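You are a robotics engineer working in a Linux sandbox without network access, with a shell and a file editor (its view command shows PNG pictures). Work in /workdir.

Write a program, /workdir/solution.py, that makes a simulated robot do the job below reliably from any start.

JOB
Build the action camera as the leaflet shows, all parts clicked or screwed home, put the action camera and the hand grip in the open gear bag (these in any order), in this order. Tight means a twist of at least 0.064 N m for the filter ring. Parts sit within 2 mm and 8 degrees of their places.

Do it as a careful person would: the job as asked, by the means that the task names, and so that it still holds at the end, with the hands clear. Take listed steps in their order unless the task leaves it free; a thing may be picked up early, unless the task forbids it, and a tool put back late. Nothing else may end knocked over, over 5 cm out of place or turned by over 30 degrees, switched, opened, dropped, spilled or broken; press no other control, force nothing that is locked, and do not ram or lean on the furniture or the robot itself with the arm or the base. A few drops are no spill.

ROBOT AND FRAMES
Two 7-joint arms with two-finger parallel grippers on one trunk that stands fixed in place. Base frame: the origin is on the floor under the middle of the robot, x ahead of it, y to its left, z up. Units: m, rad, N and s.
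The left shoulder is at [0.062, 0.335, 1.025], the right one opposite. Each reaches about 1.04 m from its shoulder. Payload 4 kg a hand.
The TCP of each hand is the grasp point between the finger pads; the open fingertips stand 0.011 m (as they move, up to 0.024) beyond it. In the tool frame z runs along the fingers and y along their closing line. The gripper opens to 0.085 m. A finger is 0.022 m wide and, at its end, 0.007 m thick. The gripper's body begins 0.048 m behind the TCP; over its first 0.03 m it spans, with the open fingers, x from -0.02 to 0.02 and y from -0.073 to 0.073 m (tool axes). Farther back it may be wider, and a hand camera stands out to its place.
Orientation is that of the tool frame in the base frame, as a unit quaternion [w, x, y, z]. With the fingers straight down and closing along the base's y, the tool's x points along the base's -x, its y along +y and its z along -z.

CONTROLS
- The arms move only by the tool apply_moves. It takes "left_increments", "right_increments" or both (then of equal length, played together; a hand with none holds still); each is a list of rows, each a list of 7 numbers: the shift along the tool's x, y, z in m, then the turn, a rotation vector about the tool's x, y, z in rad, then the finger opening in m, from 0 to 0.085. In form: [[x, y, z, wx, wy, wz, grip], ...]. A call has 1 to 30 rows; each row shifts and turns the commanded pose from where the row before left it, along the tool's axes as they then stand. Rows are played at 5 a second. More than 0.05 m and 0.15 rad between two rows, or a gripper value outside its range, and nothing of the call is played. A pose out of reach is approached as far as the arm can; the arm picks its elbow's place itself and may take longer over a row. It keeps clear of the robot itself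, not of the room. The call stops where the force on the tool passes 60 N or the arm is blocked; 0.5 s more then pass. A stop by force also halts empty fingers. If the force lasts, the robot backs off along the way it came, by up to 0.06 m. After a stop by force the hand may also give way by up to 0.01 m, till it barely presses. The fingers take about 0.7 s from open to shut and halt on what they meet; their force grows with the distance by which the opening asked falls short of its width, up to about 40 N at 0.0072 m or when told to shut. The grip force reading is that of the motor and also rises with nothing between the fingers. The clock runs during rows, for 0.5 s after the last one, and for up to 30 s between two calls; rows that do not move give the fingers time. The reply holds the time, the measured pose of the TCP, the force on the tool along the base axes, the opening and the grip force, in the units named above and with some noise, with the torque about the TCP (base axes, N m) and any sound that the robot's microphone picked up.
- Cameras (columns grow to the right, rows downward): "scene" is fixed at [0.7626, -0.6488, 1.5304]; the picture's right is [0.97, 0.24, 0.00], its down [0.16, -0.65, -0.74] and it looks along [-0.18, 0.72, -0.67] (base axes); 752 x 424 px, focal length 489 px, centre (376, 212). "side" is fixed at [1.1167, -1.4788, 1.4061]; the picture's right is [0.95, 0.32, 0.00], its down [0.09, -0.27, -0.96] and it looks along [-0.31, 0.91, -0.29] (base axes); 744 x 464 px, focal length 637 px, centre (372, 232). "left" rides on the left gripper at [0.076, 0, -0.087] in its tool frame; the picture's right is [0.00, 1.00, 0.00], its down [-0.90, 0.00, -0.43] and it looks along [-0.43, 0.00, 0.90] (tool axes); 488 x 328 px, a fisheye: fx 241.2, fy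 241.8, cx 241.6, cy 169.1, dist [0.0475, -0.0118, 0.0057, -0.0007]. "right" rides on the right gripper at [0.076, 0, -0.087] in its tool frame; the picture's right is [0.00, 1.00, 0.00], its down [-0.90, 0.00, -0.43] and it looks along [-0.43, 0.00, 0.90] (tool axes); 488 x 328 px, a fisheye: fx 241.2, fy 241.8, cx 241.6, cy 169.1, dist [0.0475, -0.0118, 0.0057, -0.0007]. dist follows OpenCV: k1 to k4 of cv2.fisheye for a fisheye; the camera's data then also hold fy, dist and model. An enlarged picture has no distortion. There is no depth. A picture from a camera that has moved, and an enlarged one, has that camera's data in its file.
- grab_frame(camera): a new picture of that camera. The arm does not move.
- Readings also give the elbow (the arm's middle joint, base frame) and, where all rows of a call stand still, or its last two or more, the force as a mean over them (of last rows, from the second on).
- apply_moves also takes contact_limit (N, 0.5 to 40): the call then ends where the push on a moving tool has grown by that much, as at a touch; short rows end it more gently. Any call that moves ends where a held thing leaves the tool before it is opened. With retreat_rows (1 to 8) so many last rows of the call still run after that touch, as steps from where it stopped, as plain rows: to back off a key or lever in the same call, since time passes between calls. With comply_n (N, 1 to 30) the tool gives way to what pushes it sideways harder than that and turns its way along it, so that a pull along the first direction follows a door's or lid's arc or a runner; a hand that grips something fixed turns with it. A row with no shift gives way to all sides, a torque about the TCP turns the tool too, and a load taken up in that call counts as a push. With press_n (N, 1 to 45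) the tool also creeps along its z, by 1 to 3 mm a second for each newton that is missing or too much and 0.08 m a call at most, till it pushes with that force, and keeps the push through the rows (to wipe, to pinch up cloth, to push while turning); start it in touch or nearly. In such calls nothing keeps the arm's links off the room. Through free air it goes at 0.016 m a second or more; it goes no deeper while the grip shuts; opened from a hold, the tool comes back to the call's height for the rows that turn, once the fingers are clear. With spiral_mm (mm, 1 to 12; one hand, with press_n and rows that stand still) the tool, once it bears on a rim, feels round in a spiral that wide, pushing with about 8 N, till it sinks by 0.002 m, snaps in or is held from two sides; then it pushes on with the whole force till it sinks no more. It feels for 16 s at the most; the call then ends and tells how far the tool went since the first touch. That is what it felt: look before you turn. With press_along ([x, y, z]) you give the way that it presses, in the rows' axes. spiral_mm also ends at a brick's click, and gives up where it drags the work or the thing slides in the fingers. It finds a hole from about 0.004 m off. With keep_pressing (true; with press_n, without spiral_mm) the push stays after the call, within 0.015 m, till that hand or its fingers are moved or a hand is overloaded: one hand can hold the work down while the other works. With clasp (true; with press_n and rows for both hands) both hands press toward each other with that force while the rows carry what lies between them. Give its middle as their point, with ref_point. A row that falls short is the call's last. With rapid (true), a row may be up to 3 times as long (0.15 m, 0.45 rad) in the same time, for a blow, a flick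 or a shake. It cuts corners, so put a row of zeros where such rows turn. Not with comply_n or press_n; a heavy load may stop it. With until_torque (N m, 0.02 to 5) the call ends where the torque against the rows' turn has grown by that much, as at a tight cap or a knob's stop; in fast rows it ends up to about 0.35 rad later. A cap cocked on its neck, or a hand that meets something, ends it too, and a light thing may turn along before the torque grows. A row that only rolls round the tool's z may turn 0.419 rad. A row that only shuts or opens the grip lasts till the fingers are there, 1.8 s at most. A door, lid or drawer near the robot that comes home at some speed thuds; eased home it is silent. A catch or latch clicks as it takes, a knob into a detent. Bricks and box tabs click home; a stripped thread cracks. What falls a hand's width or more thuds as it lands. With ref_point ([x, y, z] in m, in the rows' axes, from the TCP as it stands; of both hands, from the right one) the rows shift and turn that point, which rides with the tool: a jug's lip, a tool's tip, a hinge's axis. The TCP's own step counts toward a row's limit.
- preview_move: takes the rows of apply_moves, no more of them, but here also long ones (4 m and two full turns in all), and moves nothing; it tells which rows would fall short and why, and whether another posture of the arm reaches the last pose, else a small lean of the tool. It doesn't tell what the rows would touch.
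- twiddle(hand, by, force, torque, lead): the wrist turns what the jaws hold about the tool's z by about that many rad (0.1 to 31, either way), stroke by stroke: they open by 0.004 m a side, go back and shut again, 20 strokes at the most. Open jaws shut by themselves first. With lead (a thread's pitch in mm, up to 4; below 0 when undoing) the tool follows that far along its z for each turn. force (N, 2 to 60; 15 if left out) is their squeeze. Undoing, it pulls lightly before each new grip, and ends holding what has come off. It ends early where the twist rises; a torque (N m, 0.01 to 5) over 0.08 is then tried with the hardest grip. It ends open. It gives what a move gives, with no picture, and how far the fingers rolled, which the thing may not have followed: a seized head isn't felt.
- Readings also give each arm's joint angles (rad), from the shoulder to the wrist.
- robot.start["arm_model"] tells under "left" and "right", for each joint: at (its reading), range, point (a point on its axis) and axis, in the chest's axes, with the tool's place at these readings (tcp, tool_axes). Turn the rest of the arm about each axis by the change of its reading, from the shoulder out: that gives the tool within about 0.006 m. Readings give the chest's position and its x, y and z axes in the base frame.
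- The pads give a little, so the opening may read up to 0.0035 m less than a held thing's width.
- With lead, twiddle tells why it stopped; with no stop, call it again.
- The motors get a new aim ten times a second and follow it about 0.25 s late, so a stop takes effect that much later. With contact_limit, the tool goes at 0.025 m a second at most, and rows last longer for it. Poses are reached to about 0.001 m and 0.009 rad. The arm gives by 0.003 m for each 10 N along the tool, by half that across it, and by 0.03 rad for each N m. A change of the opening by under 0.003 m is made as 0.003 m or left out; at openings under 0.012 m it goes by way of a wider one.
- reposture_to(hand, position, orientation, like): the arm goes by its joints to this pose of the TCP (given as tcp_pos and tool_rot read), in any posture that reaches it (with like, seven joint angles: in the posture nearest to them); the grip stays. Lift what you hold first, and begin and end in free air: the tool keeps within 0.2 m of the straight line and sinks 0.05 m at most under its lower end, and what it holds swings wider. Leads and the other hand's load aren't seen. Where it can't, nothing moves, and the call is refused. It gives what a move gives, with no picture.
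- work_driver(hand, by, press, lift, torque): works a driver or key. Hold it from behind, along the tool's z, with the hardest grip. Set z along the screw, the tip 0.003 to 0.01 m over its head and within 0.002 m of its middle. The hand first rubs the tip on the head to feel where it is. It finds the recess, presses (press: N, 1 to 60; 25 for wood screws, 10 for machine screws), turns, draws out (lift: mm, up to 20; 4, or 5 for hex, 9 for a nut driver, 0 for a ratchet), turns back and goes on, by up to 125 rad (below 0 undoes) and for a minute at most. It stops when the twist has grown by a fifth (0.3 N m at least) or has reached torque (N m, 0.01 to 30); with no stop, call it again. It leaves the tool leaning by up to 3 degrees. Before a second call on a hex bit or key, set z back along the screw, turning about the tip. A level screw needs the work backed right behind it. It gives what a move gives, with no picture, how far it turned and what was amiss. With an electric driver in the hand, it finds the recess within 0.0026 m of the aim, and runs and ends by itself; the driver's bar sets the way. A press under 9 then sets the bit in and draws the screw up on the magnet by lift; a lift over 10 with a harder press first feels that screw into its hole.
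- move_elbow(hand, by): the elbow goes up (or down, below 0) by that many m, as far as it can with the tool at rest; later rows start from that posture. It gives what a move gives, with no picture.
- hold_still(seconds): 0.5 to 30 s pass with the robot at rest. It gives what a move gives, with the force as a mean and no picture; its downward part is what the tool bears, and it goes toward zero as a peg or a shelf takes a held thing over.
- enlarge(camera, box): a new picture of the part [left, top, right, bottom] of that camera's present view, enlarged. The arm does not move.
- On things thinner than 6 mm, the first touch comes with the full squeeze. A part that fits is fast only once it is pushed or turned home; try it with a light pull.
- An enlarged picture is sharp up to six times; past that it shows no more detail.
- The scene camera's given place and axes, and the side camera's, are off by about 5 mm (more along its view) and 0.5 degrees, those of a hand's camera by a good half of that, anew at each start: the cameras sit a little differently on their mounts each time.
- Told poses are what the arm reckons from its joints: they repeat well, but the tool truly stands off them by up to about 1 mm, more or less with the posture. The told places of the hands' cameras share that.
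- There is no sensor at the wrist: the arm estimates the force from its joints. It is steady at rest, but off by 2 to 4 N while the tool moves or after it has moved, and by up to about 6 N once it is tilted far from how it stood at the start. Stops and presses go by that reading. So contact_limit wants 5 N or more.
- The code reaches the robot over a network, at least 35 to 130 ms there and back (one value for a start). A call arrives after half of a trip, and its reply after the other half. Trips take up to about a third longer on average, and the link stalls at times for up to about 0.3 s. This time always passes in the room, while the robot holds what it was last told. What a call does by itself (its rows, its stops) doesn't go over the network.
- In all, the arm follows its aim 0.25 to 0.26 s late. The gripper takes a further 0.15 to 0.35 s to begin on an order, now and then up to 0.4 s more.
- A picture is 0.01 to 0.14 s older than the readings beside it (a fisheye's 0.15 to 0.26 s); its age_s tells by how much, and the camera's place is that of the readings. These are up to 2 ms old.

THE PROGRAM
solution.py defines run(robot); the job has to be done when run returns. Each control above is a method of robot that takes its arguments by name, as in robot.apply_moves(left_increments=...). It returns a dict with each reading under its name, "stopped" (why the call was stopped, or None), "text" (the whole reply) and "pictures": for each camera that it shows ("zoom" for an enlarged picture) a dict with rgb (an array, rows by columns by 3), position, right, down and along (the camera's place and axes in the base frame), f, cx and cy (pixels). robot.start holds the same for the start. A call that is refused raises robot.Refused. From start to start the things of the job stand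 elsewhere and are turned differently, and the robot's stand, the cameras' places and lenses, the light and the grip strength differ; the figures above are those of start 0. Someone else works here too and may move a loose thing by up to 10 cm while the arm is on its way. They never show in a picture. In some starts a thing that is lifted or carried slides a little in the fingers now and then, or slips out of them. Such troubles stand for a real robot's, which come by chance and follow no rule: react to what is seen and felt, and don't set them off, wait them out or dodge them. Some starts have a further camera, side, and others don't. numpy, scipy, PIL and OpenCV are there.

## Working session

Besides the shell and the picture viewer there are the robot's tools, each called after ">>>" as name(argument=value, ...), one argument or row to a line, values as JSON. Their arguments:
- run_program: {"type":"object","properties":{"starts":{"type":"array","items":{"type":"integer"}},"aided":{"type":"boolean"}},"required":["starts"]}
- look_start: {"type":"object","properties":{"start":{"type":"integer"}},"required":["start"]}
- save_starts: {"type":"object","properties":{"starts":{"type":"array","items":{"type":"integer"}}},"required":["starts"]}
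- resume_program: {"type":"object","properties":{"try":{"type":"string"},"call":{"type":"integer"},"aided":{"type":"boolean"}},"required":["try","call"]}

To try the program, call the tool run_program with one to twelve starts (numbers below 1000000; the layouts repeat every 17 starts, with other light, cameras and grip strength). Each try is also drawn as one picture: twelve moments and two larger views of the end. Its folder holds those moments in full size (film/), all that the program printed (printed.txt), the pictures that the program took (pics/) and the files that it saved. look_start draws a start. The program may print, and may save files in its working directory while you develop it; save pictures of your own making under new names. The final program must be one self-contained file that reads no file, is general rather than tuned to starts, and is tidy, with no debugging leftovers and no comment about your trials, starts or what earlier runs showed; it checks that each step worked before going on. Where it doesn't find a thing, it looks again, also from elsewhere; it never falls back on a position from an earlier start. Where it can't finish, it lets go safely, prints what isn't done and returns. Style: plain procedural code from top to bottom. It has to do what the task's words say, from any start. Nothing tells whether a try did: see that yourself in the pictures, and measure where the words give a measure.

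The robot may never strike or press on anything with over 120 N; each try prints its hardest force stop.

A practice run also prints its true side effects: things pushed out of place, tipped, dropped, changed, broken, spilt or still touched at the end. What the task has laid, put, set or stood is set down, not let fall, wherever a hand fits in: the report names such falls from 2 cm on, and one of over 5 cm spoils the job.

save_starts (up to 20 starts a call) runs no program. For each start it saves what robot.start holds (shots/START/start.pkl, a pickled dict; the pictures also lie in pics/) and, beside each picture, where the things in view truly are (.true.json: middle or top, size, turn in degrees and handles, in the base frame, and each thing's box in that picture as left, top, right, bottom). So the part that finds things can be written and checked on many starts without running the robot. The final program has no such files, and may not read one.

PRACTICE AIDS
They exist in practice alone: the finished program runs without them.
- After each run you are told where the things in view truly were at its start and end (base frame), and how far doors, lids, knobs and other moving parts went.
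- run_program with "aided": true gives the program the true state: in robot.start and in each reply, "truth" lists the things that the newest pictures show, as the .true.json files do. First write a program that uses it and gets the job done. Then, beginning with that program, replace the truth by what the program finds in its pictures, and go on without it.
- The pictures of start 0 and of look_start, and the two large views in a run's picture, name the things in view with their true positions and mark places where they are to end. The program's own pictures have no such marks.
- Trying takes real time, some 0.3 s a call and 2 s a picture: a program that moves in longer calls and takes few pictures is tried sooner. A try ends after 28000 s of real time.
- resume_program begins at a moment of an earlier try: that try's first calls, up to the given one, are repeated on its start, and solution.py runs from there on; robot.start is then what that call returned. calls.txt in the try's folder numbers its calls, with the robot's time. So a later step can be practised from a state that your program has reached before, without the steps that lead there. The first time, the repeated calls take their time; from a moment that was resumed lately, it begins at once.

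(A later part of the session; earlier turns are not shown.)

```bash
cd /workdir; cat src/c_parts.py src/d_fit.py
```

```text
# ---------------------------------------------------------------- the things of the job
# Each stands on its origin. Their sizes are given in mm.

def line(a, b, z, spacing=2.0):
    return mark(np.array([a, b]), z, None, spacing)


TABLE = 0.74
CASE = oblong(73.7, 47.7, (6.6, 4.4))
LENS_X, BATTERY_X, POST_X, SLOT_X = -15.5, 13.95, 20.0, 29.0

SHAPES = {
    "body": joined(
        dict(block(CASE, [0.7, 14]), solids=block(CASE, [0, 13])["solids"]),
        mark(oblong(8.64, 41.46, x=29.4), 13, "grey", 1.5), mark(oblong(3.04, 33.05, x=SLOT_X), 13, "dark", 1.5),
        line((-34.13, -13.8), (-34.13, 13.8), 14), *[line((x, -20.5), (x, 20.5), 13) for x in (3.2, 5.8, 22.17)],
        *[line((-34.13, 13.8 * side), (-16.8, 21.16 * side), 14) for side in (1, -1)],
        *[line((-16.8, 21.16 * side), (22, 21.16 * side), 14) for side in (1, -1)], overlap=2),
    "memory card": joined(block(oblong(2.15, 32), [0, 24], "blue", 1.0), *[
        moved(turn(0, 0, side) @ turn(0, np.pi / 2, 0), mark(oblong(9.4, 22.1, x=-16.3), 1.08, "pale", 1.0))
        for side in (0, np.pi)], overlap=1.9),
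    "battery": joined(block(oblong(15, 40.6), [0.8, 24], "orange", 1.5), mark(oblong(10.1, 24.1), 24.2, "white", 1.5), overlap=2),
    "lens module": joined(block(oblong(36.1, 41.1), [0.9, 24], "grey"), block(circle(18.8), [24, 34.85, (36, 0.96)]),
                          mark(circle(14), 36.2, "blue")),
    "front cover": joined(block(CASE, [0, 17], "teal"), mark(circle(20.8, LENS_X), 17),
                          block(circle(5.45, POST_X, count=12), [17, 21.1, (22.1, 1)])),
    "filter ring": joined(block(circle(28.6), [0, (10, 0.35)], "white", 1.2), mark(circle(21), 9.9, "blue", 1.2), overlap=2),
    "lens cap": block(circle(35.4), [0, 8.5, (10, 1.15)], "dark", 1.5),
    "shutter cap": block(circle(13.57), [0, 7.74, (9, 1.19)], "red", 1.0),
    "hand grip": joined(block(circle(33.3), [2, 19]), block(circle(33), [19, (60, 1.3)], "yellow"),
                        block(circle(33), [(60, 1.3), 80], "yellow"), block(circle(33.8), [80, 90, (93.8, 7)]),
                        block(circle(5.85, count=12), [93.8, 99], "white")),
    "holder": joined(block(oblong(13.7, 41.65), [0, 8.85], "wood"), mark(oblong(3.7, 33.7), 8.85)),
    "board": exposed(joined(dict(mark(oblong(560, 250), 0, "wood", 10), edges=np.zeros((0, 13))),
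                            block(oblong(500, 190), [0, 9], "wood", 10), mark(oblong(490, 182), 9, "pale", 10), overlap=15)),
    "leaflet": moved(turn(np.pi / 3, 0, 0), joined(
        dict(mark(oblong(422, 304, y=154), 0, "pale", 10), solids=block(oblong(422, 304, y=154), [-4, 0], "pale", 50)["solids"]),
        *[line((-203, y), (203, y), 0, 10) for y in (98, 187, 274)],
        mark(oblong(106, 68, (8, 6), 100, 48), 0, "teal", 4), mark(circle(48, 78, 48), 0, "dark", 4),
        mark(oblong(70, 24, x=-103, y=52), 0, "teal", 4), overlap=8)),
    "bag": dict(joined(block(oblong(161, 111), [0, (122, -3)], "pale", 6), *[
        moved(turn(np.pi / 2 * side, 0, 0), mark(oblong(150, 5, y=113 * side), -58, "orange", 3)) for side in (1, -1)]),
        solids=[block(wall, [0, top], spacing=50)["solids"][0] for wall, top in (
            (oblong(170, 8, y=57), 125), (oblong(170, 8, y=-57), 125), (oblong(8, 120, x=82), 125),
            (oblong(8, 120, x=-82), 125), (oblong(160, 110), 3))]),
}
ROUND = ("filter ring", "lens cap", "shutter cap", "hand grip")
# The turns about its upright after which a thing looks and fits the same.
SAME = {"memory card": 2, "battery": 2, "lens module": 2, "board": 2, "bag": 2}


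def pads_shape(opening):
    """The two finger pads in the tool's frame."""
    arc = np.linspace(0, np.pi / 2, 5)
    corner = np.c_[6.07 + 4.9 * np.cos(arc), 4.9 * np.sin(arc) - 4.9]
    pad = block(np.vstack([(-10.97, -37.42), (10.97, -37.42), corner, corner[::-1] * (-1, 1)]), [0, 5.06, 6.61], "dark", 1.0)
    x, y, z = pad["edges"][:, :3].T / MM
    pad["edges"] = pad["edges"][(y > -37.4) | (z > 5) | (abs(x) > 10.9)]
    pad = moved(shift(0, opening / 2 + 6.61 * MM, fingertip(opening)) @ turn(np.pi / 2, 0, 0), pad)
    return joined(pad, moved(turn(0, 0, np.pi), pad), overlap=0)


def fingers_shape(opening):
    """The pads, and what carries them."""
    half, tip = opening / 2 / MM, fingertip(opening) / MM
    links = np.float32([(half + 1, tip - 42), (half + 12, tip - 38), (half + 31, tip - 46),
                        (62 + half / 6, tip - 88 - min(half / 2, 12)), (62 + half / 6, -95), (8, -95)])
    finger = moved(turn(np.full(3, 2 * np.pi / 3**1.5)), joined(
        block(oblong(7.4, 33.5, x=half + 10.3, y=tip - 23.25), [-7.5, 7.5]),
        block(cv2.convexHull(links)[:, 0].astype(float), [-18, 18], spacing=3), overlap=0))
    return joined(pads_shape(opening), finger, moved(turn(0, 0, np.pi), finger), overlap=0)


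PALM = joined(
    block(oblong(40, 74), [-104, -48], spacing=4), block(circle(76, count=12), [-330, -104], spacing=6),
    block(oblong(23, 33, x=-41.5), [-121, -85], spacing=3), block(oblong(44, 88, x=55), [-165, -141], spacing=5),
    block(oblong(40, 12, x=55), [-125, -104], spacing=4),
    moved(shift(0.0816, 0, -0.1) @ turn(0, -0.445, 0), block(oblong(24, 32), [-12, 12], spacing=3)), overlap=0)
MOUNT = shift(0.076, 0, -0.087) @ turn(0, -0.445, 0) @ turn(0, 0, np.pi / 2)


# ---------------------------------------------------------------- fitting shapes to pictures

def camera_of(picture):
    return picture["tool"] @ state["mount"][picture["hand"]]


def pixels(picture, points):
    """Pixel places of points given in the camera's frame."""
    return points[..., :2] / np.maximum(points[..., 2:], 1e-3) * picture["f"] + picture["centre"]


def inside(picture, places, margin=0):
    size = picture["image"].shape[1::-1]
    return ((places > margin) & (places < np.subtract(size, 1 + margin))).all(-1)


def edge_offsets(picture, places, normals, blur):
    """Offset along each normal to the sharp edges near it, and the trust in that offset."""
    steps = np.arange(-int(2.5 * blur) - 7, int(2.5 * blur) + 8)
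    lines = places[:, None] + steps[:, None] * normals[:, None]
    tangents = normals[:, None, ::-1] * (1, -1)
    profile = sum(cv2.remap(picture["image"], (lines + k * tangents).astype(np.float32), None, cv2.INTER_LINEAR,
                            borderMode=cv2.BORDER_REPLICATE) for k in (-3, -1.5, 0, 1.5, 3)) / 5
    slope = profile[:, 2:] - profile[:, :-2]
    steep = np.linalg.norm(slope, axis=2)
    here, before, after = steep[:, 4:-4], steep[:, 3:-5], steep[:, 5:-3]
    # A shadow's border is as steep a few pixels to both sides; a thing's edge isn't.
    sharp = (here - np.minimum(steep[:, :-8], steep[:, 8:]) * 1.3) / (profile[:, 5:-5].mean(2) + 25)
    strength = np.where((here >= before) & (here > after), np.clip((sharp - 0.02) / 0.1, 0, 1), 0)
    place = steps[5:-5] + 0.5 * (before - after) / np.minimum(before + after - 2 * here, -1e-6)
    weight = strength * np.exp(-0.5 * (np.where(strength > 0, place, 0) / blur) ** 2)
    total = weight.sum(1)
    return (weight * place).sum(1) / (total + 1e-9), np.minimum(total, 1)


def edge_terms(shape, pose, picture, blur, others=()):
    """Normal equations for a small move of the shape in its own frame, and the trust in each edge."""
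    camera = camera_of(picture)
    view = inverse(camera) @ pose
    edges = visible_edges(shape, inverse(view)[:3, 3])
    world = carry(pose, edges[:, :3])
    edges = edges[~hidden(world, camera[:3, 3], [*others, *picture["blinds"]], 0.5 * MM)]
    edges = edges[inside(picture, pixels(picture, carry(view, edges[:, :3])), 4)]
    if not len(edges):
        return np.zeros((6, 6)), np.zeros(6), np.zeros(0)
    points = carry(view, edges[:, :3])
    places = pixels(picture, points)
    along = pixels(picture, carry(view, edges[:, :3] + MM * edges[:, 3:6])) - places
    normals = unit(along)[:, ::-1] * (1, -1)
    offsets, trust = edge_offsets(picture, places, normals, blur)
    scale = picture["f"] / points[:, 2:]
    push = np.c_[normals, -(normals * points[:, :2]).sum(1) / points[:, 2]] * scale @ view[:3, :3]
    slopes = np.c_[push, np.cross(edges[:, :3], push)]
    # Edges seen end-on crowd their samples together and count for less.
    weight = trust * np.linalg.norm(along, axis=1) / (scale[:, 0] * MM) / (4 * blur**2)
    return slopes.T * weight @ slopes, slopes.T * weight @ offsets, trust


def motion(step):
    return shift(step[:3]) @ turn(step[3:])


def adjoint(pose):
    """Takes a small move given in a frame at pose to the same move in the outer frame."""
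    spin = pose[:3, :3]
    return np.block([[spin, np.cross(pose[:3, 3], spin.T).T], [np.zeros((3, 3)), spin]])


def refine(shape, pose, picture, doubt, others=(), expected=None):
    """The pose fitted to the picture's edges, and the share of its edges that show there.
    doubt tells how far it may be from the expected pose, along and about the base axes."""
    expected = pose if expected is None else expected
    for blur in (2, 1.5, 1.5, 1, 1, 1):
        normal, pull, trust = edge_terms(shape, pose, picture, blur, others)
        axes = np.kron(np.eye(2), pose[:3, :3]) / doubt[:, None]
        off = np.r_[pose[:3, 3] - expected[:3, 3], rotvec_of(pose @ inverse(expected))] / doubt
        pose = pose @ motion(np.linalg.solve(normal + axes.T @ axes, pull - axes.T @ off))
    return pose, trust.sum() / max(len(trust), 25)


def colour_share(shape, pose, picture, others=()):
    """How much of the shape's paint shows in the picture, of what should be in sight."""
    camera, paint = camera_of(picture), moved(pose, shape)["paint"]
    paint = paint[(unit(camera[:3, 3] - paint[:, :3]) * paint[:, 3:6]).sum(1) > 0.2]
    paint = paint[~hidden(paint[:, :3], camera[:3, 3], [*moved(pose, shape)["solids"], *others], -0.15 * MM)]
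    agreement, within, _ = look_up(picture, colour_maps(picture), lambda x, y: paint[:, 6].astype(int),
                                   inverse(camera)[None], paint[:, :3])
    return (agreement * within).sum() / max(within.sum(), 5)
```

```bash
cd /workdir; cat src/e_search.py src/f_find.py
```

```text
# ---------------------------------------------------------------- searching pictures for shapes

BINS = 12


def sharp_edges(image):
    """Mask of the sharp edges in a picture, and the direction across each."""
    dx, dy = cv2.Sobel(image, -1, 1, 0, scale=0.25), cv2.Sobel(image, -1, 0, 1, scale=0.25)
    xx, xy, yy = (cv2.GaussianBlur((a * b).sum(2), (0, 0), 0.8) for a, b in ((dx, dx), (dx, dy), (dy, dy)))
    angle = 0.5 * np.arctan2(2 * xy, xx - yy)
    steep = np.linalg.norm(dx * np.cos(angle)[..., None] + dy * np.sin(angle)[..., None], axis=2)
    rows, columns = np.indices(steep.shape, np.float32)
    beside = {k: cv2.remap(steep, columns + k * np.cos(angle), rows + k * np.sin(angle), cv2.INTER_LINEAR)
              for k in (-4, -1, 1, 4)}
    rise = steep - 1.3 * np.minimum(beside[-4], beside[4])
    mask = (steep >= np.maximum(beside[-1], beside[1])) & (rise > 0.05 * (image.mean(2) + 25))
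    mask &= steep > 2.5 * np.percentile(steep, 30)
    _, labels, stats, _ = cv2.connectedComponentsWithStats(mask.astype(np.uint8))
    return mask & (stats[labels, cv2.CC_STAT_AREA] >= 8), angle


def edge_distances(picture):
    """For each edge direction, how many pixels away the nearest such edge is."""
    if "distances" not in picture:
        mask, angle = sharp_edges(picture["image"])
        picture["distances"] = np.array([
            cv2.distanceTransform((~mask | (np.cos(2 * (angle - np.pi * k / BINS)) < 0.8)).astype(np.uint8), cv2.DIST_L2, 3)
            for k in range(BINS)])
    return picture["distances"]


def colour_maps(picture):
    """For each colour, how well each pixel agrees with it."""
    if "colours" not in picture:
        image = picture["image"] + 8
        value = picture["image"].max(2)
        features = (np.log(image[..., 0] / image[..., 1]), np.log(image[..., 2] / image[..., 1]), value / np.percentile(value, 85))
        picture["colours"] = np.array([
            np.clip(1 - sum(np.maximum(np.maximum(low - feature, feature - high), 0) / softness
                            for feature, (low, high), softness in zip(features, ranges, (0.06, 0.06, 0.15))), 0, 1)
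            for ranges in COLOURS.values()], np.float32)
    return picture["colours"]


def thinned(samples, count):
    return samples[np.random.default_rng(0).permutation(len(samples))[:count]].astype(np.float32)


def look_up(picture, maps, layer, views, points):
    """Values of the maps where the points fall in each view, and whether they fall inside."""
    height, width = maps.shape[1:]
    x, y, z = (views[:, k, :3] @ points.T + views[:, k, 3:] for k in range(3))
    z = np.maximum(z, np.float32(0.01))
    scale = np.float32(picture["f"]) / z
    column, row = ((v * scale + np.float32(c + 0.5)).astype(np.int32) for v, c in zip((x, y), picture["centre"]))
    within = (column >= 0) & (column < width) & (row >= 0) & (row < height)
    index = (layer(x / z, y / z) * height + row) * width + column
    return maps.take(index, mode="clip"), within & picture["free"].take(row * width + column, mode="clip"), scale


def edge_match(edges, views, eyes, picture, tolerance):
    a, b = (eyes @ edges[:, k:k + 3].T > (edges[:, :3] * edges[:, k:k + 3]).sum(1) for k in (6, 9))
    dx, dy, dz = (views[:, k, :3] @ edges[:, 3:6].T for k in range(3))

    def direction(x, y):
        return np.rint(np.arctan2(x * dz - dx, dy - y * dz) * np.float32(BINS / np.pi)).astype(np.int32) % BINS

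    distance, within, scale = look_up(picture, edge_distances(picture), direction, views, edges[:, :3])
    closeness = 1 / (1 + np.minimum(distance / (scale * np.float32(tolerance) + 0.7), 10) ** 2)
    seen = within & ((a != b) | (a & (edges[:, 12] == 0)))
    return ((closeness - np.float32(0.35)) * seen).sum(1) / (edges[:, 12] == 0).sum()


def paint_match(paint, views, eyes, picture):
    agreement, within, _ = look_up(picture, colour_maps(picture), lambda x, y: paint[:, 6].astype(np.int32), views, paint[:, :3])
    seen = within & (eyes @ paint[:, 3:6].T > (paint[:, :3] * paint[:, 3:6]).sum(1))
    return ((agreement - np.float32(0.4)) * seen).mean(1)


def match(shape, poses, pictures, tolerance, count):
    """How well the edges and colours of the shape at each pose agree with the pictures."""
    edges, paint = thinned(shape["edges"], count), thinned(shape["paint"], count // 2)
    score = np.zeros(len(poses))
    for picture in pictures:
        for chunk in np.array_split(np.arange(len(poses)), len(poses) * count // 100000 + 1):
            views = (inverse(camera_of(picture)) @ poses[chunk]).astype(np.float32)
            eyes = -(views[:, None, :3, 3] @ views[:, :3, :3])[:, 0]
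            score[chunk] += edge_match(edges, views, eyes, picture, tolerance) + 0.5 * paint_match(paint, views, eyes, picture)
    return score


def nudged(poses, steps, middle):
    """The poses shifted, and turned about the shape's middle, along the outer frame's axes."""
    spin = Rotation.from_rotvec(steps[:, 3:]).as_matrix()
    result = poses.copy()
    result[:, :3, :3] = spin @ poses[:, :3, :3]
    result[:, :3, 3] += steps[:, :3] + (poses[:, :3, :3] - result[:, :3, :3]) @ middle
    return result


def search(shape, starts, pictures, tolerance, limits, keep=12, finest=0.3 * MM):
    """Breeds the starts, each within the limits, toward the pose that matches best; returns it and its score."""
    points, middle = shape["edges"][:, :3], middle_of(shape)
    radius = np.linalg.norm(points - middle, axis=1).mean()
    probes = np.c_[thinned(points, 8), np.ones(8)].T
    random = np.random.default_rng(0)
    parent, steps = np.arange(len(starts)), np.zeros((len(starts), 6))
    while True:
        poses = nudged(starts[parent], steps, middle)
        score = match(shape, poses, pictures, tolerance, int(np.clip(30 * radius / tolerance, 150, 400)))
        if tolerance < finest:
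            return poses[score.argmax()], score.max()
        places, best = poses[:, :3] @ probes, []
        while len(best) < keep and score.max() > -np.inf:
            best.append(score.argmax())
            score[np.linalg.norm(places - places[best[-1]], axis=1).mean(1) < 1.5 * tolerance] = -np.inf
        brood = np.repeat(best, (240 / np.sqrt(1 + np.arange(len(best)))).astype(int))
        jitter = random.normal(size=(len(brood), 6)) * random.uniform(0.3, 1.3, (len(brood), 1))
        jitter *= tolerance * np.array([1, 1, 1.5, 1.5 / radius, 1.5 / radius, 1 / radius])
        parent = parent[np.r_[best, brood]]
        steps = np.vstack([steps[best], np.clip(steps[brood] + jitter, -limits, limits)])
        tolerance *= 0.78


# ---------------------------------------------------------------- the map of the table

CELL = 2 * MM
CORNER = np.array([0.1, -0.6])
GRID = CORNER + CELL * np.dstack(np.mgrid[:550, :620])
FLAT = np.array([1.0, 1.0, 0.0, 0.0, 0.0, 1.0])


def cells_of(points):
    cells = np.rint((points[..., :2] - CORNER) / CELL).astype(int).clip(0, np.subtract(GRID.shape[:2], 1))
    return cells[..., 0], cells[..., 1]


def placed(name):
    return moved(state["at"][name], state["shapes"][name])


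def relief(*left_out):
    """Height of the table and of all that stands on it, cell by cell."""
    heights = np.full(GRID.shape[:2], TABLE, np.float32)
    for name in set(state["at"]) - set(left_out):
        shape = placed(name)
        window = tuple(slice(max(cells.min() - 4, 0), cells.max() + 5) for cells in cells_of(shape["edges"]))
        sky = np.insert(GRID[window].reshape(-1, 2), 2, TABLE + 1, axis=1)
        for planes in shape["solids"]:
            enter, leave = crossing(sky, -UP, planes)
            heights[window] = np.maximum(heights[window], np.where(enter < leave, TABLE + 1 - enter, 0).reshape(GRID[window].shape[:2]))
    return heights


def masked(picture, solids, margin):
    """The picture with the pixels left out that show these solids."""
    camera = camera_of(picture)
    height, width = picture["free"].shape
    places = np.dstack(np.meshgrid(np.arange(1.5, width, 4), np.arange(1.5, height, 4)))
    far = carry(camera, np.insert((places.reshape(-1, 2) - picture["centre"]) / picture["f"], 2, 1, axis=1))
    covered = hidden(far, camera[:3, 3], solids, margin).reshape(places.shape[:2]).astype(np.uint8)
    return dict(picture, free=picture["free"] & (cv2.resize(covered, (width, height), interpolation=cv2.INTER_NEAREST) == 0))


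def rests(name):
    """The ways a thing can lie on a level top with its middle over the origin, the upright one first."""
    quarter = np.pi / 2
    tumbles = {"memory card": [(0, quarter, 0)], "battery": [(0, quarter, 0), (quarter, 0, 0), (0, np.pi, 0)],
               "lens module": [(0, quarter, 0), (quarter, 0, 0)], "shutter cap": [(0, quarter, 0)], "hand grip": [(0, quarter, 0)]}
    shape, poses = state["shapes"][name], [np.eye(4)]
    for tumble in tumbles.get(name, []):
        tumbled = moved(turn(tumble), shape)
        poses.append(shift(-middle_of(tumbled)[:2].tolist()[0], -middle_of(tumbled)[1], -tumbled["edges"][:, 2].min()) @ turn(tumble))
    return poses


def spread(name, rest, places, heights, yaw_step):
    """Poses of a thing that rests at each of the places, turned every way."""
    upright = rest[2, 2] > 0.9
    span = yaw_step if upright and name in ROUND else 2 * np.pi / (SAME.get(name, 1) if upright else 1)
    poses = np.tile([turn(0, 0, yaw) @ rest for yaw in np.arange(0, span - 1e-6, yaw_step)], (len(places), 1, 1, 1))
    poses[:, :, :3, 3] += np.c_[places, heights[cells_of(places)]][:, None]
    return poses.reshape(-1, 4, 4)


def square(half, step):
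    count = int(round(half / step))
    return np.mgrid[-count:count + 1, -count:count + 1].reshape(2, -1).T * step


def blobs(colour, size, pictures, heights, count):
    """The places where a patch of this colour and size stands out most from what is around."""
    points = np.dstack([GRID, heights + 0.6 * size])[::2, ::2].astype(np.float32)
    evidence = np.zeros(points.shape[:2], np.float32)
    for picture in pictures:
        view = inverse(camera_of(picture))[None].astype(np.float32)
        agreement, within, _ = look_up(picture, colour_maps(picture), lambda x, y: colour, view, points.reshape(-1, 3))
        evidence += (agreement * within).reshape(evidence.shape)
    smooth = cv2.GaussianBlur(evidence, (0, 0), size / CELL / 6)
    xx, xy, yy = (cv2.Sobel(smooth, -1, 2 - k, k) for k in range(3))
    contrast = -(xx + yy) - 0.7 * np.hypot(xx - yy, 2 * xy)
    peaks = (contrast >= cv2.dilate(contrast, np.ones((5, 5)))) & (heights[::2, ::2] < TABLE + 0.06)
    return points[peaks][np.argsort(-contrast[peaks])[:count], :2]


def find_furniture(name, pictures):
    """Pose of the board, the leaflet or the bag."""
    places = np.array([0.6, 0.0]) + square(0.42, 0.03)
    starts = spread(name, np.eye(4), places, np.full(GRID.shape[:2], TABLE), 0.2)
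    return search(SHAPES[name], starts, pictures, 0.015, FLAT * 0.3, finest=1.2 * MM)


def find_part(name, pictures, heights):
    """Pose of a part that may lie anywhere, good to a few mm."""
    size = np.sort(np.ptp(SHAPES[name]["edges"][:, :3], axis=0))[1]
    shares = np.bincount(SHAPES[name]["paint"][:, 6].astype(int)) / len(SHAPES[name]["paint"])
    peaks = np.vstack([blobs(colour, size, pictures, heights, 7) for colour in np.flatnonzero(shares > 0.12)])
    places = (peaks[:, None] + square(0.012, 0.006)).reshape(-1, 2)
    starts = np.vstack([spread(name, rest, places, heights, 0.35) for rest in rests(name)])
    return search(state["shapes"][name], starts, pictures, 0.004, FLAT * 0.3, finest=0.8 * MM)
```

```bash
cd /workdir/dev; cat vis.py collect.py padcal.py s1.py s3.py data.py
```

```text
import sys; sys.path.insert(0,'/workdir/dev')
from data import *
from mont import mont
import glob as _g
for _f in sorted(_g.glob('/workdir/src/[a-f]_*.py')): exec(compile(open(_f).read(),_f,'exec'))
np.set_printoptions(precision=3,suppress=True,linewidth=200)
NOM=shift(0.076,0,-0.087)@turn(0,-np.radians(25.5),0)@turn(0,0,np.pi/2)
def cpose(p):
    C=np.eye(4); C[:3,:3]=Rotation.from_matrix(np.array([p['right'],p['down'],p['along']]).T).as_matrix(); C[:3,3]=p['position']; return C
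def load(run):
    R,T=dataset(run); st={}
    for h in HANDS:
        rs=[r for r in R if r['hand']==h]
        off=np.median([(cpose(r['pic'])@inverse(NOM))[:3,3]-r['reading'][h+'_tcp_pos'] for r in rs],0)
        for r in rs:
            p=r['pic']
            r.update(tool=shift(-off)@cpose(p)@inverse(NOM),f=p['f'],centre=np.array([p['cx']-.5,p['cy']-.5]),image=cv2.GaussianBlur(p['rgb'].astype(np.float32),(0,0),0.7),blinds=[],w=r['reading'][h+'_gripper_width'],rgb=p['rgb'])
    state['mount']={h:NOM.copy() for h in HANDS}
    return R,T
def true_pose(t):
    return shift(t['centre'])@turn(0,0,np.radians(t['yaw']))@shift(0,0,-t['size'][2]/2)
def overlay(pic,items,s=1,gamma=0.6,blur=1.0):
    im=np.ascontiguousarray((255*(pic['rgb']/255.)**gamma).astype('uint8')[...,::-1]); im=cv2.resize(im,None,fx=s,fy=s,interpolation=cv2.INTER_CUBIC)
    cam=camera_of(pic)
    for shape,pose in items:
        view=inverse(cam)@pose; e=visible_edges(shape,inverse(view)[:3,3])
        e=e[~hidden(carry(pose,e[:,:3]),cam[:3,3],pic['blinds'],0.0005)]
        u=pixels(pic,carry(view,e[:,:3])); k=inside(pic,u,0); e=e[k]; u=u[k]
        if not len(u): continue
        n=unit(pixels(pic,carry(view,e[:,:3]+MM*e[:,3:6]))-u)[:,::-1]*(1,-1)
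        o,t=edge_offsets(pic,u,n,blur)
        for q,tt in zip(u,t):
            cv2.circle(im,tuple(int(v) for v in np.round(((q+.5)*s-.5)*16)),20,(0,255,0) if tt>0.4 else (0,0,255),-1,cv2.LINE_AA,4)
    return im
def rectify(pic,pose,half=(45,30),s=10):
    xs=((np.arange(2*half[0]*s)+.5)/s-half[0])*MM; ys=-((np.arange(2*half[1]*s)+.5)/s-half[1])*MM
    X,Y=np.meshgrid(xs,ys); P=carry(inverse(camera_of(pic))@pose,np.dstack([X,Y,0*X]))
    return cv2.remap(pic['rgb'],pixels(pic,P).astype(np.float32),None,cv2.INTER_CUBIC)
def grid(im,half,s,gamma=0.5):
    im=np.ascontiguousarray((255*(np.clip(im,0,255)/255.)**gamma).astype('uint8')[...,::-1])
    for x in range(-half[0]//5*5,half[0],5):
        for y in range(-half[1]//5*5,half[1],5):
            cv2.circle(im,(int((x+half[0])*s),int((half[1]-y)*s)),2 if x%10==0 and y%10==0 else 1,(0,0,255) if x==0 or y==0 else (0,255,255),-1)
    return im
TRUE={'body':'action camera','memory card':'memory card','battery':'camera battery','lens module':'lens module','front cover':'front cover','filter ring':'filter ring','lens cap':'lens cap','shutter cap':'shutter cap','hand grip':'hand grip'}
PM=pickle.load(open('/workdir/dev/padmounts.pkl','rb'))
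def board_pose(T):
    t=[t for n,t in T.items() if 'board' in n][0]; return shift(t['centre'][0],t['centre'][1],0.74)@turn(0,0,np.radians(t['yaw']))
def leaf_pose(T):
    t=[t for n,t in T.items() if 'leaf' in n][0]; return shift(t['centre'][0],t['centre'][1],0.74)@turn(0,0,np.radians(t['yaw']))
def bag_pose(T):
    c=np.array(T['open gear bag']['corners']); d=c[1]-c[0]; return shift(*c.mean(0)[:2],0.74)@turn(0,0,np.arctan2(d[1],d[0]))
def tint_of(images):
    px=np.vstack([im.reshape(-1,3)[::7] for im in images])+8
    px=px[(px[:,1]>np.percentile(px[:,1],55))&(px.max(1)<255)]
    cool=px[:,2]/px[:,0]; lo,hi=np.percentile(cool,(70,90)); t=px[(cool>lo)&(cool<hi)].mean(0)-8
    return t/t[1]
def ready(run,tags=None):
    R,T=load(run); state['mount']={h:PM[run,h] for h in HANDS}
    tint={h:tint_of([r['image'] for r in R if r['hand']==h and r['tag'][:4]=='tile']) for h in HANDS}
    R=[r for r in R if r['hand'] and r['key']=='zoom']
    out=[]
    for r in R:
        if tags and not r['tag'].startswith(tags): continue
        r['image']=(r['image']/tint[r['hand']]).astype(np.float32); r['blinds']=moved(r['tool'],fingers_shape(r['w']))['solids']; r['free']=np.ones((488,488),bool)
        out.append(masked(r,r['blinds'],0.0015))
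    state['at']={}; state['shapes']=dict(SHAPES); state['shapes']['memory card']=joined(SHAPES['holder'],SHAPES['memory card']); state['tint']=tint
    return out,T

import pickle
REC=[]
def ask(method, **args):
    reply = getattr(state["robot"], method)(**args)
    if "left_tcp_pos" in reply:
        state["reading"] = reply
    return reply
def tcp(hand):
    w, x, y, z = state["reading"][hand + "_tool_rot"]
    return shift(state["reading"][hand + "_tcp_pos"]) @ turn(Rotation.from_quat([x, y, z, w]).as_rotvec())
def rows_through(start, poses, opening):
    rows = []
    for pose in poses:
        step = inverse(start) @ pose
        rows.append([float(v) for v in (*step[:3, 3], *rotvec_of(step), opening)])
        start = pose
    return rows
def go(hand, goal, opening=None):
    if opening is not None: state['open'][hand]=opening
    poses=between(hand,state['aim'][hand],goal)
    rows=rows_through(state['aim'][hand],poses+[goal],state['open'][hand])
    for i in range(0,len(rows),30):
        r=ask('apply_moves',**{hand+'_increments':rows[i:i+30]})
        if r['stopped']: print('STOP',r['stopped']); break
    state['aim'][hand]=goal
    e=np.linalg.norm(tcp(hand)[:3,3]-goal[:3,3])
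    if e>0.003 or r['stopped']:
        print('short',hand,round(e,4),np.round(posture(hand,goal),2),r[hand+'_joint angles']); state['aim'][hand]=tcp(hand)
MOUNT=shift(0.076,0,-0.087)@turn(0,-np.radians(25.5),0)@turn(0,0,np.pi/2)
def fish(P):
    r=np.hypot(P[0],P[1])+1e-12; t=np.arctan2(r,P[2]); td=t*(1+0.0475*t**2-0.0118*t**4+0.0057*t**6-0.0007*t**8)
    return np.array([241.6+241.2*td*P[0]/r,169.1+241.8*td*P[1]/r])
def rec(tag,hand,reply,key):
    pic={k:v for k,v in reply['pictures'][key].items() if k!='rgb'}
    rd=state['reading']
    REC.append(dict(tag=tag,hand=hand,key=key,pic=pic,truth=reply.get('truth'),reading={k:v for k,v in rd.items() if k.startswith(('left_','right_'))},aim=dict(state['aim']),open=dict(state['open'])))
    for t in reply.get('truth') or []: state['T'][t['name']]=t
def zoom(tag,hand,P,half):
    c=carry(inverse(tcp(hand)@MOUNT),np.array(P,float)); u=fish(c); s=int(np.clip(245*half/np.linalg.norm(c),41,160))
    u=np.clip(u,s,[488-s,328-s]).astype(int)
    rec(tag,hand,ask('enlarge',camera=hand,box=[int(u[0]-s),int(u[1]-s),int(u[0]+s),int(u[1]+s)]),'zoom')
def view(hand,target,dist,roll,lean_out,side=0.0,off=0.24):
    d=np.array(target)-SHOULDER[hand]; b=np.arctan2(d[1],d[0])
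    while True:
        R=turn(0,0,b)@turn(side,-lean_out,0)@fingers_down(np.pi+roll)
        T=shift(target)@R@shift(-(np.array([0.076,0,-0.087])+dist*np.array([-np.sin(off),0,np.cos(off)])))
        if posture(hand,T)[0]<0.715 or lean_out>0.8: return T
        lean_out+=0.05
def park(hand):
    s=1 if hand=='left' else -1
    go(hand,shift(0.33,0.40*s,1.10)@fingers_down(np.pi+0.24*s))
def run(robot):
    state.update(robot=robot,reading=robot.start,T={t['name']:t for t in robot.start['truth']})
    state['aim']={h:tcp(h) for h in HANDS}; state['open']={h:OPEN for h in HANDS}
    rng=np.random.default_rng(int(abs(robot.start['left_tcp_pos'][0])*1e4))
    for h in HANDS: park(h)
    rec('scene',None,ask('grab_frame',camera='scene'),'scene')
    T=state['T']
    for hand in HANDS:
        s=1 if hand=='left' else -1
        for i,(tg,dist,lean) in enumerate([((0.42,0.13*s,0.76),0.40,0.24),((0.68,0.22 if s>0 else -0.13,0.76),0.43,0.55)]):
            go(hand,view(hand,tg,dist,0,lean),OPEN)
            rec('wide%d'%i,hand,ask('grab_frame',camera=hand),hand)
            rec('tile%d'%i,hand,ask('enlarge',camera=hand,box=[112,0,372,260]),'zoom')
        c=np.array(T['action camera']['centre'])
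        B=shift(T['open gear bag']['centre'][:2]+[0.75])@turn(0,0,np.radians(T['memory card']['yaw']))@shift(0.235,-0.31,0)
        spots=carry(B,np.array([[y,x,0] for x in(-0.04,0,0.04) for y in np.arange(-0.2,0.21,0.02)]))
        spots=[q for q in spots if np.linalg.norm(q-SHOULDER[hand])<0.75]
        q=max(spots,key=lambda q:min(np.linalg.norm(q[:2]-t['centre'][:2]) for n,t in T.items() if 'board' not in n))
        go(hand,view(hand,q,0.29,0.0,0.0,off=0.6))
        for w in (0.085,0.06,0.035,0.012):
            go(hand,state['aim'][hand],w); ask('hold_still',seconds=0.8)
            zoom('pads',hand,carry(tcp(hand),np.array([0,0,0.0])),max(w/2+0.022,0.03))
        go(hand,state['aim'][hand],OPEN)
        for roll in (-2.0,-0.7,0.7,2.0):
            go(hand,view(hand,c,0.23,roll,0.0,off=0.3)); zoom('orbit',hand,c,0.06)
        go(hand,shift(0,0,0.1)@state['aim'][hand])
        for name,t in list(T.items()):
            if 'size' not in t or name in('leaflet','work board') or 'board' in name or 'leaf' in name: continue
            c=np.array(t['centre'])
            if min(HANDS,key=lambda h:np.linalg.norm(c-SHOULDER[h]))!=hand: continue
            half=max(t['size'])/2+0.022; roll=rng.uniform(-2,2)
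            g=np.array(T['hand grip']['centre']); near=np.linalg.norm(g[:2]-c[:2])<0.15
            go(hand,view(hand,c,0.26 if near else 0.23,roll,0.0,side=rng.choice([-0.3,0.3]))); zoom('far '+name,hand,c,half)
            hi=state['aim'][hand]
            go(hand,view(hand,c,0.26 if near else 0.185,roll,0.0,off=0.44)); zoom('near '+name,hand,c,half)
            go(hand,hi)
            if name=='memory card':
                d=c-SHOULDER[hand]; r0=wrap(np.radians(t['yaw'])-np.arctan2(d[1],d[0])+np.pi/2); r0=r0 if abs(r0)<np.pi/2 else wrap(r0+np.pi)
                if abs(r0)<0.9:
                    pass
                for r1 in (r0-np.pi/2,r0+np.pi/2):
                    go(hand,view(hand,c,0.27,np.clip(r1,-2.2,2.2),0.0,off=0.5)); zoom('face '+name,hand,c,half)
        if hand=='left':
            c=np.array(T['open gear bag']['centre']); c[2]=0.85
            for side in(-0.25,0.25):
                go(hand,view(hand,c,0.30,0,0.6,side=side)); zoom('bag',hand,c,0.13)
        p=state['aim'][hand]; go(hand,shift(0.4-p[0,3],0,1.05-p[2,3])@p) if p[2,3]>1 else go(hand,shift(0,0,1.0-p[2,3])@p)
        park(hand)
    pickle.dump((REC,T),open('rec.pkl','wb'))
    print(len(REC),'pictures',state['reading']['time'])
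exec(open('/workdir/dev/vis.py').read())
def pads(w,hw=10.97,L=37.42,T=6.61,r=4.9,dz=0,dw=0,s=1.55):
    return pads_shape(w)
    a=np.linspace(0,np.pi/2,5); c=np.c_[hw-r+r*np.cos(a),-r+r*np.sin(a)]
    out=np.vstack([[(-hw,-L),(hw,-L)],c,(c*(-1,1))[::-1]])
    b=block(out,[0,T-s,T],'dark',1.0); e=b['edges']
    e=e[~((e[:,1]<(-L+0.01)*MM)&(e[:,2]<(T-s-0.01)*MM)&(np.abs(e[:,0])<(hw-0.01)*MM))]
    side=[edge_samples(np.array([x*hw,-L,0]),np.array([x*hw,-L,T]),np.array([x,0,0]),np.array([0,-1,0]),1.0) for x in(1,-1)]
    one=moved(shift(0,w/2+(T+dw)*MM,fingertip(w)+dz*MM)@turn(np.pi/2,0,0),dict(b,edges=np.vstack([e,*side])))
    return joined(one,moved(turn(0,0,np.pi),one))
out={}
for run in RUNS:
    R,T=load(run)
    for h in HANDS:
        ps=[dict(r,tool=np.eye(4),free=np.ones((488,488),bool),colours=np.full((10,488,488),0.4,'float32')) for r in R if r['tag']=='pads' and r['hand']==h]
        if len(ps)<4: continue
        p=ps[2]; g=np.arange(-8,8.1,1.5)*MM
        st=np.array([shift(NOM[:3,:3]@[x,y,z]) for x in g for y in g for z in(-0.005,0,0.005)])
        Q=search(pads(p['w']),st,[p],0.001,np.array([2,2,4,10,10,10])*MM)[0]
        M=inverse(Q)@NOM
        for b in (3,2,2,1.5,1.5,1,1,1,1):
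            state['mount'][h]=M; H=np.zeros((6,6)); g=np.zeros(6); q=[]
            for p in ps:
                hh,gg,t=edge_terms(pads(p['w']),np.eye(4),p,b); A=-adjoint(M); H+=A.T@hh@A; g+=A.T@gg; q.append(t.mean())
            L=np.diag(1/np.array([0.004]*3+[0.006]*3)**2); E=inverse(NOM)@M
            M=M@motion(np.linalg.solve(H+L,g-L@np.r_[E[:3,3],rotvec_of(E)]))
        E=inverse(NOM)@M; out[run,h]=M
        print(run[-2:],h,np.round(q,2),(E[:3,3]*1000).round(1),np.degrees(rotvec_of(E)).round(2))
pickle.dump(out,open('/workdir/dev/padmounts.pkl','wb'))
exec(open('/workdir/dev/vis.py').read())
import time
a,b=int(sys.argv[1]),int(sys.argv[2]); ims=[]
for run in RUNS[a:b]:
    pics,T=ready(run,'tile'); t0=time.time(); out=[]; orig=pics
    for p in pics: edge_distances(p); colour_maps(p)
    for name,P in(('board',board_pose(T)),('leaflet',leaf_pose(T)@shift(0,-0.096,0)),('bag',bag_pose(T))):
        Q,s=find_furniture(name,pics if name=='board' else [masked(p,placed('board')['solids'],0.002) for p in pics]); state['at'][name]=Q
        E=inverse(P)@Q; out.append(f"{name[:4]} {E[0,3]*1000:.0f},{E[1,3]*1000:.0f},{np.degrees(wrap(2*rotvec_of(E)[2])/2):.1f} {s:.2f}")
        if name!='board': pics=[masked(p,placed(name)['solids'],0.002) for p in pics]
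    t1=time.time()
    for name in('hand grip','front cover','body','battery','lens module','filter ring','memory card','lens cap','shutter cap'):
        Q,s=find_part(name,pics,relief()); state['at'][name]=Q
        e=(carry(Q,middle_of(SHAPES[name]))-T[TRUE[name]]['centre'])*1000
        out.append(f"{name.split()[-1][:4]} {np.linalg.norm(e):.0f}{'L' if Q[2,2]<0.9 else ''} {s:.2f}"+('!!!' if np.linalg.norm(e)>6 else ''))
        if s>0.25: pics=[masked(p,placed(name)['solids'],0.001) for p in pics]
    print(run[-2:],' | '.join(out),f'{t1-t0:.1f} {time.time()-t1:.1f}',flush=True)
exec(open('/workdir/dev/vis.py').read())
import time
a,b=int(sys.argv[1]),int(sys.argv[2]); OUT=[]
rng=np.random.default_rng(1)
DZ=0.0
for run in RUNS[a:b]:
    pics,T=ready(run,('far','near','face')); state['at']={'board':board_pose(T)}; heights=relief()
    for p in pics:
        name=[n for n,v in TRUE.items() if p['tag'].endswith(v)][0]; t=T[TRUE[name]]; shape=state['shapes'][name]; t0=time.time()
        places=np.array(t['centre'][:2])+rng.normal(size=2)*0.003+square(0.009,0.003)
        starts=np.vstack([spread(name,r,places,heights,0.2) for r in rests(name)])
        A,sa=search(shape,starts,[p],0.002,FLAT*0.3,keep=8)
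        starts=np.vstack([shift(0,0,0.004)@spread(name,r,places[::4],0*heights+TABLE,0.3) for r in rests(name)])
        starts=np.vstack([nudged(starts,np.tile([0,0,0,*l,0],(len(starts),1)),middle_of(shape)) for l in circle(0.56,count=8)])
        B,sb=search(shape,starts,[p],0.003,np.array([.02,.02,.004,.25,.25,.5]))
        A2,qa=refine(shape,A,p,np.array([.002,.002,.0003,.004,.004,.1])); B2,qb=refine(shape,B,p,np.array([.002,.002,.001,.1,.1,.1]))
        F,qf=refine(shape,A2,p,np.array([.002,.002,.003,.004,.004,.1]))
        m=middle_of(SHAPES[name]); m[2]=t['size'][2]/2
        OUT.append(dict(run=run[-2:],hand=p['hand'],tag=p['tag'][:4],name=name,tilt=t['tilt'],sa=sa,sb=sb,qa=qa,qb=qb,ca=colour_share(shape,A2,p),cb=colour_share(shape,B2,p),ea=(carry(A2,m)-t['centre'])*1000,eb=(carry(B2,m)-t['centre'])*1000,
            ta=np.degrees(np.arccos(A2[2,2])),tb=np.degrees(np.arccos(B2[2,2])),yaw=np.degrees(wrap(SAME.get(name,1)*(np.arctan2(A2[1,0],A2[0,0])-np.radians(t['yaw'])))/SAME.get(name,1)),dz=(F[2,3]-A[2,3])*1000,time=time.time()-t0,A=A2,B=B2,file=p['file']))
pickle.dump(OUT,open(f'/tmp/s3_{a}.pkl','wb'))
import pickle,glob,cv2,numpy as np,sys,os
sys.path.insert(0,'/workdir/src')
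def dataset(run):
    REC,T=pickle.load(open(run+'/rec.pkl','rb'))
    files=[f for f in sorted(glob.glob(run+'/pics/*.png'),key=lambda f:int(os.path.basename(f).split('_')[0])) if not os.path.basename(f).startswith('000_')]
    assert len(files)==len(REC)
    for r,f in zip(REC,files): r['file']=f; r['pic']['rgb']=cv2.imread(f)[...,::-1].copy()
    return REC,T
RUNS=sorted([os.path.dirname(f) for f in glob.glob('/workdir/runs/*/rec.pkl')])
```

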